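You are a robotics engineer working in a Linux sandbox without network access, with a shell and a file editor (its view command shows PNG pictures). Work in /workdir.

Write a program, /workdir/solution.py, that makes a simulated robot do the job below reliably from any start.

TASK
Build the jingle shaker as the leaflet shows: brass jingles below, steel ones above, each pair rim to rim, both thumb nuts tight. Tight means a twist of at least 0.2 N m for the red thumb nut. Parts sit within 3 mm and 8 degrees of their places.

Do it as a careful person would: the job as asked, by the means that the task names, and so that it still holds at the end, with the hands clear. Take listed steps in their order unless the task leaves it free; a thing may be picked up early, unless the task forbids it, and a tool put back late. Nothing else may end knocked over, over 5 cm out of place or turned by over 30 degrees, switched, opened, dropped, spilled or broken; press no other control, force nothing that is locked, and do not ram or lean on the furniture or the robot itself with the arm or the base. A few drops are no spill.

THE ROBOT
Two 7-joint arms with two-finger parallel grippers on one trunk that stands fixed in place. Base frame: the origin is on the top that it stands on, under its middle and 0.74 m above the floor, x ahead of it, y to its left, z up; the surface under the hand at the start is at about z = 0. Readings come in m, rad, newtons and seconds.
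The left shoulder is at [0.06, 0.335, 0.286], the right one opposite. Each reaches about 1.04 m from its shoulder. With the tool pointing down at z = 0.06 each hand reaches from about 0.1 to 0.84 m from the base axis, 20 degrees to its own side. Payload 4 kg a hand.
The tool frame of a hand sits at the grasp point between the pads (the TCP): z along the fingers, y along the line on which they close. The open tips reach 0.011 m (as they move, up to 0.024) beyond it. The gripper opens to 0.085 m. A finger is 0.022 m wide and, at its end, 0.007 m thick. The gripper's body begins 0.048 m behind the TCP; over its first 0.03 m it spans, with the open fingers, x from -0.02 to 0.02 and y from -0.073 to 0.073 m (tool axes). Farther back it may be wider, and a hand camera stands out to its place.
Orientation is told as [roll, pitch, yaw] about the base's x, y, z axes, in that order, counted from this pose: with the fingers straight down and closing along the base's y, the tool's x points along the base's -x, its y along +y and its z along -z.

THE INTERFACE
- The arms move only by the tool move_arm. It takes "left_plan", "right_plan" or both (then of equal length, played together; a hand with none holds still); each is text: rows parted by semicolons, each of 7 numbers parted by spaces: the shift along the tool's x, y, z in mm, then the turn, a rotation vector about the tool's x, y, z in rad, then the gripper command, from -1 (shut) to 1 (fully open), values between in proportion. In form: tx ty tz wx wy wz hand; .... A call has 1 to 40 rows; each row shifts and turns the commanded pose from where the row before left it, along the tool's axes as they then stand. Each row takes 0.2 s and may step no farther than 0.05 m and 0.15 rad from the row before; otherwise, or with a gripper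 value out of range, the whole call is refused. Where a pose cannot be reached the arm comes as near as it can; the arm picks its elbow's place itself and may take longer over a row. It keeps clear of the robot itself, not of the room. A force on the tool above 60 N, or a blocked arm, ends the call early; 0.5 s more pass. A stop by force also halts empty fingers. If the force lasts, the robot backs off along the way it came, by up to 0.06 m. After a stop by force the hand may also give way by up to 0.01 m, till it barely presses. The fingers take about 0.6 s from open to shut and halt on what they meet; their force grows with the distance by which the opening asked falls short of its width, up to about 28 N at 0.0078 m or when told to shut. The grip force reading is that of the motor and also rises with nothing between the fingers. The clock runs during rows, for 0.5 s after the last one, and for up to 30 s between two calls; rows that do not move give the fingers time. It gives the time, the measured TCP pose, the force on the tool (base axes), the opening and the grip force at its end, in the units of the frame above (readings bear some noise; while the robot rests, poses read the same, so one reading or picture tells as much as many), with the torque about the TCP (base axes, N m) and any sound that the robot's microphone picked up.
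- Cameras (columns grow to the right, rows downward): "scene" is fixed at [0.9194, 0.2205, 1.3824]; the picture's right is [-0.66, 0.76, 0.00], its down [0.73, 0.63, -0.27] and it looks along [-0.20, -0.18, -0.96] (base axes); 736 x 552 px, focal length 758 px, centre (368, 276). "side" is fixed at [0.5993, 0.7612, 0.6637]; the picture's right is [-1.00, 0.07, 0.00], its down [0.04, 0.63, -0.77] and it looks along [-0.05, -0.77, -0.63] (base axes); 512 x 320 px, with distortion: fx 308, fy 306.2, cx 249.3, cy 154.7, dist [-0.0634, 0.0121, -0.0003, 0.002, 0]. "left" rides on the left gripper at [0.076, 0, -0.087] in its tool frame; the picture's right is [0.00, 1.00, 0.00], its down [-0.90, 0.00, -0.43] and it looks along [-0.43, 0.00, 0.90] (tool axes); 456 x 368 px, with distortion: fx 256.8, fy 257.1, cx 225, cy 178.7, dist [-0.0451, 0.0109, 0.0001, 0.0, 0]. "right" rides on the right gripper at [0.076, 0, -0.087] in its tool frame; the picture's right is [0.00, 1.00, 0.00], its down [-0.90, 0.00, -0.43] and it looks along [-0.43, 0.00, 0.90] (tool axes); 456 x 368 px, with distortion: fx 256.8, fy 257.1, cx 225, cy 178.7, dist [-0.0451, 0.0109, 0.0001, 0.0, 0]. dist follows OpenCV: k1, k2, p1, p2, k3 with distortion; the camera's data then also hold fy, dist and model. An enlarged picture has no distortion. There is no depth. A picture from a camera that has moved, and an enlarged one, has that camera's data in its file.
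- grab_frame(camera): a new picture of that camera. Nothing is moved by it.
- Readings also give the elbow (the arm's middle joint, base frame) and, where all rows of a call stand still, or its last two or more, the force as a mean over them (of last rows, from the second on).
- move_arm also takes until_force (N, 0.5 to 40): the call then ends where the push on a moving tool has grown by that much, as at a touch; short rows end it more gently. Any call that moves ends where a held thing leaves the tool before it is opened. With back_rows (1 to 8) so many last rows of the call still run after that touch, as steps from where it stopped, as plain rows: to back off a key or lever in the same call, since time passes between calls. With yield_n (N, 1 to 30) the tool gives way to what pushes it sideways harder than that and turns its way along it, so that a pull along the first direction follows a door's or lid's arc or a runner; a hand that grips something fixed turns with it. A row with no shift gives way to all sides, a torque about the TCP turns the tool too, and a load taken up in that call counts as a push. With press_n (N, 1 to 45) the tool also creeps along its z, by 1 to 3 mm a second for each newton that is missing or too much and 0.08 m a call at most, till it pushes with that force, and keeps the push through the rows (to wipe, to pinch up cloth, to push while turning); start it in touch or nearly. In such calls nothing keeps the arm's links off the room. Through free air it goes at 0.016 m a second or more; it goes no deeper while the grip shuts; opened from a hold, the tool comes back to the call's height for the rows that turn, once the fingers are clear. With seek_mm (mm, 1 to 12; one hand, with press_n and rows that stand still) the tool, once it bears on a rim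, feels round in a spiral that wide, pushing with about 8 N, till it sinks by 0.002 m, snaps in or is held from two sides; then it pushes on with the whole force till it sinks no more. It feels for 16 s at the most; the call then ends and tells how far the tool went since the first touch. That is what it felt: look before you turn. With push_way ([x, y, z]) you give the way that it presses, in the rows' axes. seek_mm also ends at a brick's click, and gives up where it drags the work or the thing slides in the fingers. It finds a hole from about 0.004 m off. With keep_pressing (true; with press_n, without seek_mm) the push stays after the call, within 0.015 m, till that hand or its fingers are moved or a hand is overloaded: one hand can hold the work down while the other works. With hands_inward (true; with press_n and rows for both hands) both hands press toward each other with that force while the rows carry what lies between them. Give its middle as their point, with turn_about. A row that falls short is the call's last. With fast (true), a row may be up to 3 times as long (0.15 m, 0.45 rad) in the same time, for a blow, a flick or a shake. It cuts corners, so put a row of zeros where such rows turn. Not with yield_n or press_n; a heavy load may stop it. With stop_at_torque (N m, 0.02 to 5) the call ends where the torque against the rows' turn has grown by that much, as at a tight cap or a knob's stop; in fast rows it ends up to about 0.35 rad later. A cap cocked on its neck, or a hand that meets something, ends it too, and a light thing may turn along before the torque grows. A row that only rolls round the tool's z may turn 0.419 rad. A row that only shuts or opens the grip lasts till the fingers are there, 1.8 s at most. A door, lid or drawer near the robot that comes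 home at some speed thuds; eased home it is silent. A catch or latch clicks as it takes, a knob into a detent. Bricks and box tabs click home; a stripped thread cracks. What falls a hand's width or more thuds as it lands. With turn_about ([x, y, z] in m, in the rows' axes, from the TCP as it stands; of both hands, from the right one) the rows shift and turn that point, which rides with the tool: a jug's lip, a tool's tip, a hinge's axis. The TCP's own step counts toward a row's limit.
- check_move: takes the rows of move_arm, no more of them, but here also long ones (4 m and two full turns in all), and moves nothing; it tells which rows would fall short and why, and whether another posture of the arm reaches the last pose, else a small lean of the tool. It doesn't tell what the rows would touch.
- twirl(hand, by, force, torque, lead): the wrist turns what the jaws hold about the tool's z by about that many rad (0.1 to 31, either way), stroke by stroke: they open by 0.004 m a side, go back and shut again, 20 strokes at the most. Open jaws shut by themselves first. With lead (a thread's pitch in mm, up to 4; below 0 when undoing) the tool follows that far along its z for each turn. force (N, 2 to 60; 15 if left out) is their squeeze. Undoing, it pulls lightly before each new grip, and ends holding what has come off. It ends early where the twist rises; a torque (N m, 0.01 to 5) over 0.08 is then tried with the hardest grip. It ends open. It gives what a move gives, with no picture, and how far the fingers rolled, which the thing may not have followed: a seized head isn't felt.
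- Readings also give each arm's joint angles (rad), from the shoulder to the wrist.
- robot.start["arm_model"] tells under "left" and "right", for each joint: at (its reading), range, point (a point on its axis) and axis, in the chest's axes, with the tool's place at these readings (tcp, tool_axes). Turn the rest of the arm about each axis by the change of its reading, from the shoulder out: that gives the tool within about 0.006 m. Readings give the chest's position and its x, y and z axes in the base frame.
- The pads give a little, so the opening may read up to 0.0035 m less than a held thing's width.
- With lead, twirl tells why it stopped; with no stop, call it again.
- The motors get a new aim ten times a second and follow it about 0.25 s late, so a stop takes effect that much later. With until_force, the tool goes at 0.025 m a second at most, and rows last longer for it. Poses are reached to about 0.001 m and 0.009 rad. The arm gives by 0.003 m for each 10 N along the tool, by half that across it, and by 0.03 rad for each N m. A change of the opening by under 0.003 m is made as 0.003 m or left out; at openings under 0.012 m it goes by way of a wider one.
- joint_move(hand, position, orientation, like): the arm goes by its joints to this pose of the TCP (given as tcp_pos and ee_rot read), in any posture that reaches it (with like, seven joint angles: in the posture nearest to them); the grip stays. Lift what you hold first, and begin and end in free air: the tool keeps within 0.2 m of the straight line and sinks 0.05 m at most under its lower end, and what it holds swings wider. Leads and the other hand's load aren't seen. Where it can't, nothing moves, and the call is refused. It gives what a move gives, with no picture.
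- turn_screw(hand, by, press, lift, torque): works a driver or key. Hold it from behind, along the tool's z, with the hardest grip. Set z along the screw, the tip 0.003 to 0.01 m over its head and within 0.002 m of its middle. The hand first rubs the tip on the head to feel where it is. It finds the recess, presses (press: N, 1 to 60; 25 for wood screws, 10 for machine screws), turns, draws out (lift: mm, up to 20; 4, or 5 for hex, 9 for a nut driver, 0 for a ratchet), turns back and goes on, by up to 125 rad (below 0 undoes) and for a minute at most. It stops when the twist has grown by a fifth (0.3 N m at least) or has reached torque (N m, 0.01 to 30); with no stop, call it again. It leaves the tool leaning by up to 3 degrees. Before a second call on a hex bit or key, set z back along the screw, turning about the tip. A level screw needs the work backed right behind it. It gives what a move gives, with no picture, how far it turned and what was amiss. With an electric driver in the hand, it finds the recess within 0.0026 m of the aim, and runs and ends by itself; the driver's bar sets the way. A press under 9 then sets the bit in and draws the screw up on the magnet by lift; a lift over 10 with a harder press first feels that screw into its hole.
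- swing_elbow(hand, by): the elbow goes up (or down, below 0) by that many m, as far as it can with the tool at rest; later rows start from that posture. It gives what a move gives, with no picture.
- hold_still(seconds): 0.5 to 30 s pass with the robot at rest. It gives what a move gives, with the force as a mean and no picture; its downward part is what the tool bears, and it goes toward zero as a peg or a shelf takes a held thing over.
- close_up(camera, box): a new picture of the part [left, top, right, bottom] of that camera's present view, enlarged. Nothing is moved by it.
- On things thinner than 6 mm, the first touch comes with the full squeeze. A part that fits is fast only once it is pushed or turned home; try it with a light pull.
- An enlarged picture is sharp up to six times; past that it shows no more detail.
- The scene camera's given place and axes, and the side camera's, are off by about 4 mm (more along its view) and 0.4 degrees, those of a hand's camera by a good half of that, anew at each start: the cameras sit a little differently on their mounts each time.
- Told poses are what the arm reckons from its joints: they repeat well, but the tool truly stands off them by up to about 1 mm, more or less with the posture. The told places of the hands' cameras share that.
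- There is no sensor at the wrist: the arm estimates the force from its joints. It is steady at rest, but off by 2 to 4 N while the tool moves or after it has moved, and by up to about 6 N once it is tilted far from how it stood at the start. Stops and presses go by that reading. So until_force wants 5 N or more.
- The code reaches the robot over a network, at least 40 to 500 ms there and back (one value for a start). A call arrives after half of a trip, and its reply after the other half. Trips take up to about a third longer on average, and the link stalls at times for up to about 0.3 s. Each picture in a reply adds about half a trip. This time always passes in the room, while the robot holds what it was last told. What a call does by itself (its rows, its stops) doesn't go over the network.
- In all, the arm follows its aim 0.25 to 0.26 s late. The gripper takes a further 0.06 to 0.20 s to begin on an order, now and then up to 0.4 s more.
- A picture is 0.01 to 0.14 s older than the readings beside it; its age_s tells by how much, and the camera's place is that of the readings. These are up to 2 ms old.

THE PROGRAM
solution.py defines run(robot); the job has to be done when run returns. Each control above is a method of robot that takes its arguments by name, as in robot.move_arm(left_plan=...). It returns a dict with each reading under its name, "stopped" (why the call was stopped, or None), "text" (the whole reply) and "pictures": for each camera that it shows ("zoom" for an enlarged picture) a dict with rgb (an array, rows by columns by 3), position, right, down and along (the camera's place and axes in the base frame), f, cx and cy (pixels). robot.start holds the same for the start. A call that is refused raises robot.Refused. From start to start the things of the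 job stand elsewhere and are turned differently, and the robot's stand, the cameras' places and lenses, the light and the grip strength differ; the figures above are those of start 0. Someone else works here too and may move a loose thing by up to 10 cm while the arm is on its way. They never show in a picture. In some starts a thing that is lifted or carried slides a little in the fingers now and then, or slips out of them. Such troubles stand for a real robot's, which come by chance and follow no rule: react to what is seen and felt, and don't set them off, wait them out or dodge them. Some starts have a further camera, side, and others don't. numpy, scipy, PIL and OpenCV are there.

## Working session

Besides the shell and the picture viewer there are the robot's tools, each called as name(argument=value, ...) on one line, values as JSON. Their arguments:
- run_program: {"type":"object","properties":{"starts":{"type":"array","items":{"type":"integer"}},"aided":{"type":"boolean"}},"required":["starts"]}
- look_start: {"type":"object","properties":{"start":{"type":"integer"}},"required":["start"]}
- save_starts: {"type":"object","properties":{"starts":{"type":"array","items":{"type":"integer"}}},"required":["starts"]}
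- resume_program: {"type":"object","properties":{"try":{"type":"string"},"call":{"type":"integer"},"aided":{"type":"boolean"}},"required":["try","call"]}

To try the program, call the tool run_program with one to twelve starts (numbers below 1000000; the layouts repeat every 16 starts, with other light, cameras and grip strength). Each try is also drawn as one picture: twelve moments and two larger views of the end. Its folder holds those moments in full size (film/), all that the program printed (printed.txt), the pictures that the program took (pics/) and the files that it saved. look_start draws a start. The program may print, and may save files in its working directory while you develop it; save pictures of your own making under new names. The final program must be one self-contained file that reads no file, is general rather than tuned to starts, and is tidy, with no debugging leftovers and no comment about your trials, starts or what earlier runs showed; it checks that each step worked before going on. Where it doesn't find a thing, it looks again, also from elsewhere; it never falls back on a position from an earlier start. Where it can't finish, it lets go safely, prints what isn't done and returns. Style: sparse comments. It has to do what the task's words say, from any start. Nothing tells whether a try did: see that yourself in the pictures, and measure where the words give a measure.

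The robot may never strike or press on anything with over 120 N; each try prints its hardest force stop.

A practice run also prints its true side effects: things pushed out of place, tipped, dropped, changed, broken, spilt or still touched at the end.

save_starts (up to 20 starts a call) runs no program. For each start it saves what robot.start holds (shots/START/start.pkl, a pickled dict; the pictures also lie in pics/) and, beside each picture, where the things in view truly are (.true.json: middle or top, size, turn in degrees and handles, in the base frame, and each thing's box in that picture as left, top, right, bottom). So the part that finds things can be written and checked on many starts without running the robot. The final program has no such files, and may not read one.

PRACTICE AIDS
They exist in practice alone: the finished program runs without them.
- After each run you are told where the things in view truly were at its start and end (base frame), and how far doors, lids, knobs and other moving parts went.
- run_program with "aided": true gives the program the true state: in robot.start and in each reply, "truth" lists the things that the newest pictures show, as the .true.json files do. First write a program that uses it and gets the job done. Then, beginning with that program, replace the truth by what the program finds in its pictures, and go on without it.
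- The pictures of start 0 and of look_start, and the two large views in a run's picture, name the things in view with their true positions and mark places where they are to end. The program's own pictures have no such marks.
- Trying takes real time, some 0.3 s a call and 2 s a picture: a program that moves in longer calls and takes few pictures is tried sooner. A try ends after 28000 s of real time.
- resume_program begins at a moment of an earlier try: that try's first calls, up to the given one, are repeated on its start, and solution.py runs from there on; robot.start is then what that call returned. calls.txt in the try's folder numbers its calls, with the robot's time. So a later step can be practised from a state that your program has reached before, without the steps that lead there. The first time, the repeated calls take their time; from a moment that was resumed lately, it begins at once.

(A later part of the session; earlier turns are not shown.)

run_program(starts=[0,2,5,7,8,10,9,11,12,13])

```text
start 0: the program ran to its end; ended at 1557 s after 979 calls; force stops 0; side effects: none; picture: runs/031_start0/film.png
truly, at the start (base frame, m): shaker frame middle [0.533, -0.049, 0.051], turned -34.0 degrees; brass jingle middle [0.696, -0.418, 0.025], turned -178.0 degrees; brass jingle middle [0.693, -0.342, 0.025], turned -178.0 degrees; brass jingle middle [0.69, -0.266, 0.025], turned -178.0 degrees; brass jingle middle [0.62, -0.421, 0.021], turned -178.0 degrees; brass jingle middle [0.617, -0.345, 0.021], turned -178.0 degrees; brass jingle middle [0.614, -0.269, 0.021], turned -178.0 degrees; shaker spacer middle [0.548, 0.11, 0.013], turned 4.0 degrees; shaker spacer middle [0.622, 0.264, 0.022], turned -173.0 degrees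; yellow shaker rail middle [0.506, 0.308, 0.026], turned -173.0 degrees; steel jingle middle [0.544, -0.424, 0.025], turned -178.0 degrees; steel jingle middle [0.541, -0.348, 0.025], turned -178.0 degrees; steel jingle middle [0.538, -0.272, 0.025], turned -178.0 degrees; steel jingle middle [0.468, -0.427, 0.021], turned -178.0 degrees; steel jingle middle [0.465, -0.351, 0.021], turned -178.0 degrees; steel jingle middle [0.462, -0.275, 0.021], turned -178.0 degrees
truly, at the end (base frame, m): shaker frame middle [0.534, -0.049, 0.051], turned -34.0 degrees; brass jingle middle [0.544, -0.055, 0.021], turned 179.0 degrees; brass jingle middle [0.498, -0.024, 0.021], turned 179.0 degrees; brass jingle middle [0.451, 0.008, 0.021], turned 178.0 degrees; brass jingle middle [0.544, -0.055, 0.026], turned -175.0 degrees; brass jingle middle [0.497, -0.024, 0.026], turned -175.0 degrees; brass jingle middle [0.451, 0.008, 0.026], turned 179.0 degrees; shaker spacer middle [0.407, 0.035, 0.031], turned 0.0 degrees; shaker spacer middle [0.407, 0.036, 0.067], turned 63.0 degrees; yellow shaker rail middle [0.497, -0.025, 0.049], turned 146.0 degrees; steel jingle middle [0.543, -0.056, 0.057], turned 178.0 degrees; steel jingle middle [0.497, -0.024, 0.057], turned 179.0 degrees; steel jingle middle [0.451, 0.007, 0.057], turned 179.0 degrees; steel jingle middle [0.543, -0.056, 0.062], turned 178.0 degrees; steel jingle middle [0.496, -0.025, 0.062], turned 179.0 degrees; steel jingle middle [0.45, 0.006, 0.062], turned 179.0 degrees
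Setback: dropped on purpose
Setback: stopped in row 4 (left hand): the held thing left the tool; the commanded pose is now the measured one
Setback: dropped on purpose
Setback: dropped on purpose
Setback: dropped on purpose
The shaker is built and both nuts are tight.

start 2: the program ran to its end; ended at 1899 s after 1005 calls; force stops 0; side effects: none; picture: runs/031_start2/film.png
truly, at the start (base frame, m): shaker frame middle [0.488, -0.049, 0.051], turned 93.0 degrees; brass jingle middle [0.669, -0.439, 0.025], turned 179.0 degrees; brass jingle middle [0.67, -0.363, 0.025], turned 179.0 degrees; brass jingle middle [0.67, -0.287, 0.025], turned 179.0 degrees; brass jingle middle [0.593, -0.438, 0.021], turned 179.0 degrees; brass jingle middle [0.594, -0.362, 0.021], turned 179.0 degrees; brass jingle middle [0.594, -0.286, 0.021], turned 179.0 degrees; shaker spacer middle [0.648, 0.065, 0.013], turned 114.0 degrees; shaker spacer middle [0.7, 0.336, 0.01], turned 97.0 degrees; yellow shaker rail middle [0.521, 0.293, 0.026], turned -176.0 degrees; steel jingle middle [0.517, -0.437, 0.025], turned 179.0 degrees; steel jingle middle [0.518, -0.361, 0.025], turned 179.0 degrees; steel jingle middle [0.518, -0.285, 0.025], turned 179.0 degrees; steel jingle middle [0.441, -0.436, 0.021], turned 179.0 degrees; steel jingle middle [0.442, -0.36, 0.021], turned 179.0 degrees; steel jingle middle [0.442, -0.284, 0.021], turned 179.0 degrees
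truly, at the end (base frame, m): shaker frame middle [0.489, -0.05, 0.051], turned 93.0 degrees; brass jingle middle [0.489, -0.039, 0.021], turned -133.0 degrees; brass jingle middle [0.492, -0.096, 0.021], turned 138.0 degrees; brass jingle middle [0.495, -0.152, 0.021], turned 152.0 degrees; brass jingle middle [0.489, -0.039, 0.026], turned 144.0 degrees; brass jingle middle [0.492, -0.095, 0.026], turned 148.0 degrees; brass jingle middle [0.494, -0.151, 0.026], turned 152.0 degrees; shaker spacer middle [0.485, 0.012, 0.031], turned 103.0 degrees; shaker spacer middle [0.485, 0.012, 0.067], turned 166.0 degrees; yellow shaker rail middle [0.491, -0.095, 0.049], turned 93.0 degrees; steel jingle middle [0.489, -0.039, 0.057], turned 150.0 degrees; steel jingle middle [0.492, -0.095, 0.057], turned 138.0 degrees; steel jingle middle [0.495, -0.151, 0.057], turned 152.0 degrees; steel jingle middle [0.489, -0.04, 0.062], turned 116.0 degrees; steel jingle middle [0.492, -0.096, 0.062], turned 172.0 degrees; steel jingle middle [0.495, -0.151, 0.062], turned 148.0 degrees
Setback: dropped on purpose
Setback: dropped on purpose
Setback: dropped on purpose
Setback: dropped on purpose
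The shaker is built and both nuts are tight.

start 5: the program ran to its end; ended at 1385 s after 969 calls; force stops 0; side effects: none; picture: runs/031_start5/film.png
truly, at the start (base frame, m): shaker frame middle [0.477, -0.148, 0.051], turned -175.0 degrees; brass jingle middle [0.641, -0.471, 0.025], turned 172.0 degrees; brass jingle middle [0.651, -0.395, 0.025], turned 172.0 degrees; brass jingle middle [0.662, -0.32, 0.025], turned 172.0 degrees; brass jingle middle [0.566, -0.46, 0.021], turned 172.0 degrees; brass jingle middle [0.576, -0.385, 0.021], turned 172.0 degrees; brass jingle middle [0.587, -0.31, 0.021], turned 172.0 degrees; shaker spacer middle [0.555, 0.161, 0.022], turned -62.0 degrees; shaker spacer middle [0.66, 0.231, 0.022], turned 179.0 degrees; yellow shaker rail middle [0.55, 0.289, 0.026], turned 179.0 degrees; steel jingle middle [0.49, -0.45, 0.025], turned 172.0 degrees; steel jingle middle [0.501, -0.374, 0.025], turned 172.0 degrees; steel jingle middle [0.511, -0.299, 0.025], turned 172.0 degrees; steel jingle middle [0.415, -0.439, 0.021], turned 172.0 degrees; steel jingle middle [0.426, -0.364, 0.021], turned 172.0 degrees; steel jingle middle [0.436, -0.289, 0.021], turned 172.0 degrees
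truly, at the end (base frame, m): shaker frame middle [0.477, -0.147, 0.051], turned -175.0 degrees; brass jingle middle [0.467, -0.149, 0.021], turned 179.0 degrees; brass jingle middle [0.523, -0.143, 0.021], turned 175.0 degrees; brass jingle middle [0.578, -0.137, 0.021], turned -175.0 degrees; brass jingle middle [0.467, -0.148, 0.026], turned 41.0 degrees; brass jingle middle [0.522, -0.143, 0.026], turned 176.0 degrees; brass jingle middle [0.578, -0.137, 0.026], turned 151.0 degrees; shaker spacer middle [0.415, -0.153, 0.031], turned -73.0 degrees; shaker spacer middle [0.415, -0.154, 0.067], turned -175.0 degrees; yellow shaker rail middle [0.522, -0.144, 0.049], turned -175.0 degrees; steel jingle middle [0.466, -0.149, 0.057], turned 175.0 degrees; steel jingle middle [0.523, -0.144, 0.057], turned 177.0 degrees; steel jingle middle [0.578, -0.138, 0.057], turned 176.0 degrees; steel jingle middle [0.466, -0.149, 0.062], turned 180.0 degrees; steel jingle middle [0.522, -0.144, 0.062], turned 175.0 degrees; steel jingle middle [0.578, -0.139, 0.062], turned 177.0 degrees
Setback: dropped on purpose
Setback: dropped on purpose
Setback: dropped on purpose
Setback: dropped on purpose
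The shaker is built and both nuts are tight.

start 7: the program ran to its end; ended at 2270 s after 1120 calls; force stops 0; side effects: none; picture: runs/031_start7/film.png
truly, at the start (base frame, m): shaker frame middle [0.504, -0.055, 0.051], turned -70.0 degrees; brass jingle middle [0.63, -0.496, 0.025], turned 167.0 degrees; brass jingle middle [0.647, -0.422, 0.025], turned 167.0 degrees; brass jingle middle [0.663, -0.348, 0.025], turned 167.0 degrees; brass jingle middle [0.556, -0.48, 0.021], turned 167.0 degrees; brass jingle middle [0.572, -0.405, 0.021], turned 167.0 degrees; brass jingle middle [0.589, -0.331, 0.021], turned 167.0 degrees; shaker spacer middle [0.509, 0.177, 0.022], turned 103.0 degrees; shaker spacer middle [0.687, 0.243, 0.013], turned 45.0 degrees; yellow shaker rail middle [0.517, 0.287, 0.026], turned -178.0 degrees; steel jingle middle [0.482, -0.463, 0.025], turned 167.0 degrees; steel jingle middle [0.498, -0.389, 0.025], turned 167.0 degrees; steel jingle middle [0.515, -0.314, 0.025], turned 167.0 degrees; steel jingle middle [0.407, -0.446, 0.021], turned 167.0 degrees; steel jingle middle [0.424, -0.372, 0.021], turned 167.0 degrees; steel jingle middle [0.441, -0.298, 0.021], turned 167.0 degrees
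truly, at the end (base frame, m): shaker frame middle [0.505, -0.057, 0.051], turned -70.0 degrees; brass jingle middle [0.51, -0.067, 0.021], turned 164.0 degrees; brass jingle middle [0.489, -0.014, 0.021], turned 162.0 degrees; brass jingle middle [0.471, 0.039, 0.021], turned 165.0 degrees; brass jingle middle [0.509, -0.067, 0.026], turned -173.0 degrees; brass jingle middle [0.49, -0.014, 0.026], turned 166.0 degrees; brass jingle middle [0.471, 0.038, 0.026], turned 155.0 degrees; shaker spacer middle [0.526, -0.116, 0.031], turned 92.0 degrees; shaker spacer middle [0.453, 0.088, 0.067], turned 65.0 degrees; yellow shaker rail middle [0.49, -0.014, 0.049], turned 110.0 degrees; steel jingle middle [0.509, -0.068, 0.057], turned 157.0 degrees; steel jingle middle [0.49, -0.015, 0.057], turned 142.0 degrees; steel jingle middle [0.472, 0.039, 0.057], turned 158.0 degrees; steel jingle middle [0.509, -0.068, 0.062], turned 171.0 degrees; steel jingle middle [0.49, -0.014, 0.062], turned 173.0 degrees; steel jingle middle [0.471, 0.038, 0.062], turned 158.0 degrees
Setback: dropped on purpose
Setback: dropped on purpose
Setback: dropped on purpose
Setback: dropped on purpose
Setback: no red nut is to be found
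Setback: no red nut is to be found
Setback: no red nut is to be found
Setback: no red nut is to be found
Setback: no red nut is to be found
Setback: no red nut is to be found
Setback: no red nut is to be found
Setback: no red nut is to be found
Not done. Parts not put on: red nut. Nuts not tight: 2.

start 8: the program ran to its end; ended at 1606 s after 737 calls; force stops 1, the hardest at 60 N; side effects: none; picture: runs/031_start8/film.png
truly, at the start (base frame, m): shaker frame middle [0.534, -0.028, 0.051], turned -15.0 degrees; brass jingle middle [0.706, -0.35, 0.025], turned -178.0 degrees; brass jingle middle [0.703, -0.274, 0.025], turned -178.0 degrees; brass jingle middle [0.7, -0.198, 0.025], turned -178.0 degrees; brass jingle middle [0.63, -0.353, 0.021], turned -178.0 degrees; brass jingle middle [0.627, -0.277, 0.021], turned -178.0 degrees; brass jingle middle [0.624, -0.201, 0.021], turned -178.0 degrees; shaker spacer middle [0.526, 0.184, 0.01], turned -174.0 degrees; shaker spacer middle [0.628, 0.286, 0.022], turned -175.0 degrees; yellow shaker rail middle [0.514, 0.334, 0.026], turned -175.0 degrees; steel jingle middle [0.554, -0.356, 0.025], turned -178.0 degrees; steel jingle middle [0.551, -0.28, 0.025], turned -178.0 degrees; steel jingle middle [0.548, -0.204, 0.025], turned -178.0 degrees; steel jingle middle [0.478, -0.359, 0.021], turned -178.0 degrees; steel jingle middle [0.475, -0.283, 0.021], turned -178.0 degrees; steel jingle middle [0.472, -0.207, 0.021], turned -178.0 degrees
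truly, at the end (base frame, m): shaker frame middle [0.521, -0.056, 0.051], turned -22.0 degrees; brass jingle middle [0.48, -0.041, 0.021], turned -117.0 degrees; brass jingle middle [0.453, -0.054, 0.021], turned 7.0 degrees; brass jingle middle [0.426, -0.019, 0.021], turned 174.0 degrees; brass jingle middle [0.532, -0.06, 0.021], turned -114.0 degrees; brass jingle middle [0.426, -0.019, 0.026], turned -166.0 degrees; brass jingle middle [0.48, -0.04, 0.027], turned -173.0 degrees; shaker spacer middle [0.526, 0.184, 0.01], turned -174.0 degrees; shaker spacer middle [0.628, 0.286, 0.022], turned -175.0 degrees; yellow shaker rail middle [0.514, 0.334, 0.026], turned -175.0 degrees; steel jingle middle [0.554, -0.356, 0.025], turned -178.0 degrees; steel jingle middle [0.551, -0.28, 0.025], turned -178.0 degrees; steel jingle middle [0.548, -0.204, 0.025], turned -178.0 degrees; steel jingle middle [0.478, -0.359, 0.021], turned -178.0 degrees; steel jingle middle [0.475, -0.283, 0.021], turned -178.0 degrees; steel jingle middle [0.472, -0.207, 0.021], turned -178.0 degrees
Setback: dropped on purpose
Setback: the fingers did not close on the dome
Setback: the fingers did not close on the dome
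Setback: the fingers did not close on the dome
Setback: the cup is not in its place
Setback: the cup is not in its place
Setback: the fingers did not close on the dome
Setback: the fingers met something beside the dome
Setback: no brass dome is to be found
Setback: no brass dome is to be found
Setback: no brass dome is to be found
Setback: no brass dome is to be found
Setback: no brass dome is to be found
Setback: no brass dome is to be found
Setback: no brass dome is to be found
Setback: the fingers met something beside the dome
Not done. Parts not put on: brass dome, black spacer, black spacer, yellow rail, steel cup, steel cup, steel cup, steel dome, steel dome, steel dome, black spacer, black spacer, green rail, red nut, red nut. Nuts not tight: 2.

start 10: the program ran to its end; ended at 2297 s after 1212 calls; force stops 0; side effects: sh nut on the floor; picture: runs/031_start10/film.png
truly, at the start (base frame, m): shaker frame middle [0.434, 0.04, 0.051], turned -147.0 degrees; brass jingle middle [0.828, -0.12, 0.025], turned -128.0 degrees; brass jingle middle [0.769, -0.073, 0.025], turned -128.0 degrees; brass jingle middle [0.709, -0.026, 0.025], turned -128.0 degrees; brass jingle middle [0.781, -0.18, 0.021], turned -128.0 degrees; brass jingle middle [0.722, -0.133, 0.021], turned -128.0 degrees; brass jingle middle [0.662, -0.085, 0.021], turned -128.0 degrees; shaker spacer middle [0.391, 0.225, 0.013], turned 28.0 degrees; shaker spacer middle [0.372, 0.276, 0.022], turned 89.0 degrees; yellow shaker rail middle [0.213, 0.247, 0.026], turned -131.0 degrees; steel jingle middle [0.734, -0.239, 0.025], turned -128.0 degrees; steel jingle middle [0.675, -0.192, 0.025], turned -128.0 degrees; steel jingle middle [0.615, -0.145, 0.025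], turned -128.0 degrees; steel jingle middle [0.687, -0.299, 0.021], turned -128.0 degrees; steel jingle middle [0.628, -0.252, 0.021], turned -128.0 degrees; steel jingle middle [0.568, -0.205, 0.021], turned -128.0 degrees
truly, at the end (base frame, m): shaker frame middle [0.435, 0.039, 0.051], turned -147.0 degrees; brass jingle middle [0.472, 0.064, 0.021], turned -140.0 degrees; brass jingle middle [0.426, 0.034, 0.026], turned 70.0 degrees; brass jingle middle [0.519, 0.094, 0.021], turned -125.0 degrees; brass jingle middle [0.473, 0.065, 0.026], turned -126.0 degrees; brass jingle middle [0.52, 0.094, 0.026], turned -126.0 degrees; brass jingle middle [0.425, 0.034, 0.021], turned -122.0 degrees; shaker spacer middle [0.382, 0.005, 0.031], turned 31.0 degrees; shaker spacer middle [0.562, 0.124, 0.067], turned 92.0 degrees; yellow shaker rail middle [0.472, 0.064, 0.049], turned -147.0 degrees; steel jingle middle [0.425, 0.033, 0.057], turned -124.0 degrees; steel jingle middle [0.472, 0.065, 0.057], turned -120.0 degrees; steel jingle middle [0.519, 0.096, 0.057], turned -125.0 degrees; steel jingle middle [0.426, 0.034, 0.062], turned -124.0 degrees; steel jingle middle [0.472, 0.064, 0.062], turned -145.0 degrees; steel jingle middle [0.52, 0.094, 0.062], turned -126.0 degrees
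Setback: dropped on purpose
Setback: the fingers slid over the dome
Setback: the fingers slid over the dome
Setback: dropped on purpose
Setback: dropped on purpose
Setback: dropped on purpose
Setback: dropped on purpose
Setback: no red nut is to be found
Setback: no red nut is to be found
Setback: no red nut is to be found
Setback: no red nut is to be found
Setback: no red nut is to be found
Setback: no red nut is to be found
Setback: no red nut is to be found
Setback: no red nut is to be found
Setback: no red nut is to be found
Not done. Parts not put on: red nut. Nuts not tight: 2.

start 9: the program ran to its end; ended at 1366 s after 659 calls; force stops 0; side effects: none; picture: runs/031_start9/film.png
truly, at the start (base frame, m): shaker frame middle [0.456, -0.044, 0.051], turned -147.0 degrees; brass jingle middle [0.631, -0.416, 0.025], turned 177.0 degrees; brass jingle middle [0.635, -0.341, 0.025], turned 177.0 degrees; brass jingle middle [0.639, -0.265, 0.025], turned 177.0 degrees; brass jingle middle [0.555, -0.412, 0.021], turned 177.0 degrees; brass jingle middle [0.559, -0.336, 0.021], turned 177.0 degrees; brass jingle middle [0.563, -0.26, 0.021], turned 177.0 degrees; shaker spacer middle [0.564, 0.126, 0.013], turned -1.0 degrees; shaker spacer middle [0.656, 0.258, 0.022], turned 121.0 degrees; yellow shaker rail middle [0.513, 0.317, 0.026], turned 175.0 degrees; steel jingle middle [0.479, -0.408, 0.025], turned 177.0 degrees; steel jingle middle [0.483, -0.332, 0.025], turned 177.0 degrees; steel jingle middle [0.488, -0.256, 0.025], turned 177.0 degrees; steel jingle middle [0.403, -0.404, 0.021], turned 177.0 degrees; steel jingle middle [0.407, -0.328, 0.021], turned 177.0 degrees; steel jingle middle [0.412, -0.252, 0.021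], turned 177.0 degrees
truly, at the end (base frame, m): shaker frame middle [0.455, -0.034, 0.051], turned -147.0 degrees; brass jingle middle [0.493, -0.009, 0.022], turned -166.0 degrees; brass jingle middle [0.467, -0.018, 0.021], turned 3.0 degrees; brass jingle middle [0.54, 0.021, 0.021], turned 179.0 degrees; brass jingle middle [0.446, -0.04, 0.021], turned -53.0 degrees; brass jingle middle [0.492, -0.01, 0.028], turned 179.0 degrees; brass jingle middle [0.54, 0.02, 0.026], turned 179.0 degrees; shaker spacer middle [0.564, 0.126, 0.013], turned -1.0 degrees; shaker spacer middle [0.656, 0.258, 0.022], turned 121.0 degrees; yellow shaker rail middle [0.513, 0.317, 0.026], turned 175.0 degrees; steel jingle middle [0.479, -0.408, 0.025], turned 177.0 degrees; steel jingle middle [0.483, -0.332, 0.025], turned 177.0 degrees; steel jingle middle [0.488, -0.256, 0.025], turned 177.0 degrees; steel jingle middle [0.403, -0.404, 0.021], turned 177.0 degrees; steel jingle middle [0.407, -0.328, 0.021], turned 177.0 degrees; steel jingle middle [0.412, -0.252, 0.021], turned 177.0 degrees
Setback: dropped on purpose
Setback: the left arm did not get where it was sent
Setback: the fingers slid over the dome
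Setback: the left arm did not get where it was sent
Setback: the fingers slid over the dome
Setback: no brass dome is to be found
Setback: no brass dome is to be found
Setback: no brass dome is to be found
Setback: no brass dome is to be found
Setback: no brass dome is to be found
Setback: no brass dome is to be found
Setback: no brass dome is to be found
Setback: no brass dome is to be found
Setback: no brass dome is to be found
Not done. Parts not put on: brass dome, black spacer, black spacer, yellow rail, steel cup, steel cup, steel cup, steel dome, steel dome, steel dome, black spacer, black spacer, green rail, red nut, red nut. Nuts not tight: 2.

start 11: the program ran to its end; ended at 1755 s after 1120 calls; force stops 0; side effects: none; picture: runs/031_start11/film.png
truly, at the start (base frame, m): shaker frame middle [0.553, -0.064, 0.051], turned -7.0 degrees; brass jingle middle [0.669, -0.432, 0.025], turned -173.0 degrees; brass jingle middle [0.66, -0.357, 0.025], turned -173.0 degrees; brass jingle middle [0.651, -0.281, 0.025], turned -173.0 degrees; brass jingle middle [0.593, -0.441, 0.021], turned -173.0 degrees; brass jingle middle [0.584, -0.366, 0.021], turned -173.0 degrees; brass jingle middle [0.575, -0.29, 0.021], turned -173.0 degrees; shaker spacer middle [0.628, 0.003, 0.013], turned -98.0 degrees; shaker spacer middle [0.699, 0.184, 0.022], turned -72.0 degrees; yellow shaker rail middle [0.556, 0.253, 0.026], turned 177.0 degrees; steel jingle middle [0.518, -0.45, 0.025], turned -173.0 degrees; steel jingle middle [0.509, -0.375, 0.025], turned -173.0 degrees; steel jingle middle [0.5, -0.299, 0.025], turned -173.0 degrees; steel jingle middle [0.442, -0.459, 0.021], turned -173.0 degrees; steel jingle middle [0.433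, -0.384, 0.021], turned -173.0 degrees; steel jingle middle [0.424, -0.308, 0.021], turned -173.0 degrees
truly, at the end (base frame, m): shaker frame middle [0.554, -0.063, 0.051], turned -8.0 degrees; brass jingle middle [0.566, -0.065, 0.021], turned -166.0 degrees; brass jingle middle [0.51, -0.058, 0.021], turned -163.0 degrees; brass jingle middle [0.455, -0.051, 0.021], turned -164.0 degrees; brass jingle middle [0.565, -0.066, 0.026], turned -163.0 degrees; brass jingle middle [0.509, -0.058, 0.026], turned -173.0 degrees; brass jingle middle [0.454, -0.051, 0.026], turned -155.0 degrees; shaker spacer middle [0.403, -0.044, 0.031], turned -108.0 degrees; shaker spacer middle [0.616, -0.072, 0.067], turned -80.0 degrees; yellow shaker rail middle [0.509, -0.057, 0.049], turned 172.0 degrees; steel jingle middle [0.565, -0.065, 0.062], turned -59.0 degrees; steel jingle middle [0.51, -0.057, 0.057], turned -165.0 degrees; steel jingle middle [0.455, -0.051, 0.057], turned -179.0 degrees; steel jingle middle [0.51, -0.056, 0.062], turned -166.0 degrees; steel jingle middle [0.565, -0.065, 0.057], turned -90.0 degrees; steel jingle middle [0.454, -0.05, 0.062], turned -165.0 degrees
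Setback: dropped on purpose
Setback: dropped on purpose
Setback: dropped on purpose
Setback: the fingers did not close on the cup
Setback: the fingers did not close on the cup
Setback: dropped on purpose
Setback: dropped on purpose
The shaker is built and both nuts are tight.

start 12: the program ran to its end; ended at 1362 s after 955 calls; force stops 0; side effects: none; picture: runs/031_start12/film.png
truly, at the start (base frame, m): shaker frame middle [0.457, -0.162, 0.051], turned 173.0 degrees; brass jingle middle [0.628, -0.417, 0.025], turned -177.0 degrees; brass jingle middle [0.624, -0.341, 0.025], turned -177.0 degrees; brass jingle middle [0.62, -0.265, 0.025], turned -177.0 degrees; brass jingle middle [0.552, -0.421, 0.021], turned -177.0 degrees; brass jingle middle [0.548, -0.345, 0.021], turned -177.0 degrees; brass jingle middle [0.544, -0.269, 0.021], turned -177.0 degrees; shaker spacer middle [0.63, 0.082, 0.013], turned 132.0 degrees; shaker spacer middle [0.698, 0.187, 0.013], turned -171.0 degrees; yellow shaker rail middle [0.523, 0.297, 0.026], turned 178.0 degrees; steel jingle middle [0.476, -0.425, 0.025], turned -177.0 degrees; steel jingle middle [0.472, -0.349, 0.025], turned -177.0 degrees; steel jingle middle [0.468, -0.273, 0.025], turned -177.0 degrees; steel jingle middle [0.4, -0.428, 0.021], turned -177.0 degrees; steel jingle middle [0.396, -0.353, 0.021], turned -177.0 degrees; steel jingle middle [0.392, -0.277, 0.021], turned -177.0 degrees
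truly, at the end (base frame, m): shaker frame middle [0.458, -0.163, 0.051], turned 173.0 degrees; brass jingle middle [0.502, -0.168, 0.026], turned -142.0 degrees; brass jingle middle [0.504, -0.168, 0.021], turned 177.0 degrees; brass jingle middle [0.558, -0.176, 0.021], turned 169.0 degrees; brass jingle middle [0.448, -0.162, 0.021], turned -100.0 degrees; brass jingle middle [0.447, -0.162, 0.026], turned 179.0 degrees; brass jingle middle [0.558, -0.174, 0.026], turned -160.0 degrees; shaker spacer middle [0.396, -0.155, 0.031], turned 125.0 degrees; shaker spacer middle [0.61, -0.182, 0.067], turned -176.0 degrees; yellow shaker rail middle [0.502, -0.168, 0.049], turned 173.0 degrees; steel jingle middle [0.448, -0.161, 0.057], turned 175.0 degrees; steel jingle middle [0.503, -0.169, 0.057], turned 176.0 degrees; steel jingle middle [0.559, -0.175, 0.057], turned -169.0 degrees; steel jingle middle [0.447, -0.162, 0.062], turned -170.0 degrees; steel jingle middle [0.503, -0.168, 0.062], turned 176.0 degrees; steel jingle middle [0.559, -0.175, 0.062], turned 177.0 degrees
Setback: dropped on purpose
Setback: dropped on purpose
Setback: dropped on purpose
Setback: dropped on purpose
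The shaker is built and both nuts are tight.

start 13: the program ran to its end; ended at 1157 s after 785 calls; force stops 0; side effects: none; picture: runs/031_start13/film.png
truly, at the start (base frame, m): shaker frame middle [0.47, -0.11, 0.051], turned -167.0 degrees; brass jingle middle [0.621, -0.45, 0.025], turned 170.0 degrees; brass jingle middle [0.634, -0.376, 0.025], turned 170.0 degrees; brass jingle middle [0.647, -0.301, 0.025], turned 170.0 degrees; brass jingle middle [0.546, -0.437, 0.021], turned 170.0 degrees; brass jingle middle [0.559, -0.362, 0.021], turned 170.0 degrees; brass jingle middle [0.573, -0.288, 0.021], turned 170.0 degrees; shaker spacer middle [0.649, 0.025, 0.013], turned 116.0 degrees; shaker spacer middle [0.632, 0.233, 0.022], turned 137.0 degrees; yellow shaker rail middle [0.545, 0.286, 0.026], turned 178.0 degrees; steel jingle middle [0.471, -0.424, 0.025], turned 170.0 degrees; steel jingle middle [0.485, -0.349, 0.025], turned 170.0 degrees; steel jingle middle [0.498, -0.274, 0.025], turned 170.0 degrees; steel jingle middle [0.397, -0.411, 0.021], turned 170.0 degrees; steel jingle middle [0.41, -0.336, 0.021], turned 170.0 degrees; steel jingle middle [0.423, -0.261, 0.021], turned 170.0 degrees
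truly, at the end (base frame, m): shaker frame middle [0.467, -0.105, 0.051], turned -169.0 degrees; brass jingle middle [0.456, -0.107, 0.021], turned 174.0 degrees; brass jingle middle [0.511, -0.096, 0.021], turned 172.0 degrees; brass jingle middle [0.565, -0.085, 0.021], turned 156.0 degrees; brass jingle middle [0.456, -0.107, 0.026], turned -177.0 degrees; brass jingle middle [0.51, -0.096, 0.026], turned 172.0 degrees; brass jingle middle [0.566, -0.084, 0.026], turned 153.0 degrees; shaker spacer middle [0.404, -0.117, 0.031], turned 123.0 degrees; shaker spacer middle [0.617, -0.073, 0.067], turned 134.0 degrees; yellow shaker rail middle [0.511, -0.095, 0.049], turned -169.0 degrees; steel jingle middle [0.456, -0.107, 0.057], turned 173.0 degrees; steel jingle middle [0.512, -0.096, 0.057], turned 165.0 degrees; steel jingle middle [0.566, -0.084, 0.057], turned 166.0 degrees; steel jingle middle [0.456, -0.107, 0.062], turned 168.0 degrees; steel jingle middle [0.511, -0.095, 0.062], turned 166.0 degrees; steel jingle middle [0.565, -0.085, 0.062], turned 166.0 degrees
Setback: dropped on purpose
Setback: dropped on purpose
Setback: the spacer is not where it was
Setback: dropped on purpose
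Setback: dropped on purpose
The shaker is built and both nuts are tight.
```

```bash
cd /workdir && ls && wc -l src/*.py && cat build.py
```

```text
build.py
c1.py
c2.py
dev.py
dry.py
ed.py
exp_chaos.py
exp_drop.py
layouts.pkl
lg.sh
lib0.py
log.txt
mem.sh
mont.py
ov.py
pics
rep.py
rep2.py
replay.py
resume.py
runs
s.py
shots
sol.py
solution.py
src
src_v1
src_v2
src_v3
src_v4
src_v5
src_v6
src_v7
start0
t1.py
t2.py
t3.py
t4.py
vis.py
   85 src/a_base.py
  156 src/b_view.py
  217 src/c_shapes.py
  185 src/d_arm.py
  109 src/e_locate.py
  127 src/f_survey.py
  124 src/g_plan.py
  213 src/h_bench.py
  624 src/i_job.py
   33 src/z_log.py
 1873 total
import sys,glob,re
args=sys.argv[1:]
final='--final' in args
extra=[a for a in args if not a.startswith('--')]
files=sorted(glob.glob('/workdir/src/[a-y]_*.py'))
text='\n\n\n'.join(open(f).read().strip('\n') for f in files)+'\n'
if final:
    text=''.join(l for l in text.splitlines(True) if not l.rstrip().endswith('# dev'))
else:
    text+='\n\n'+open('/workdir/src/z_log.py').read()
    for e in extra: text+='\n\n'+open(e).read()
open('/workdir/solution.py','w').write(text)
compile(text,'solution.py','exec')
print(len(text.splitlines()),'lines')
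```

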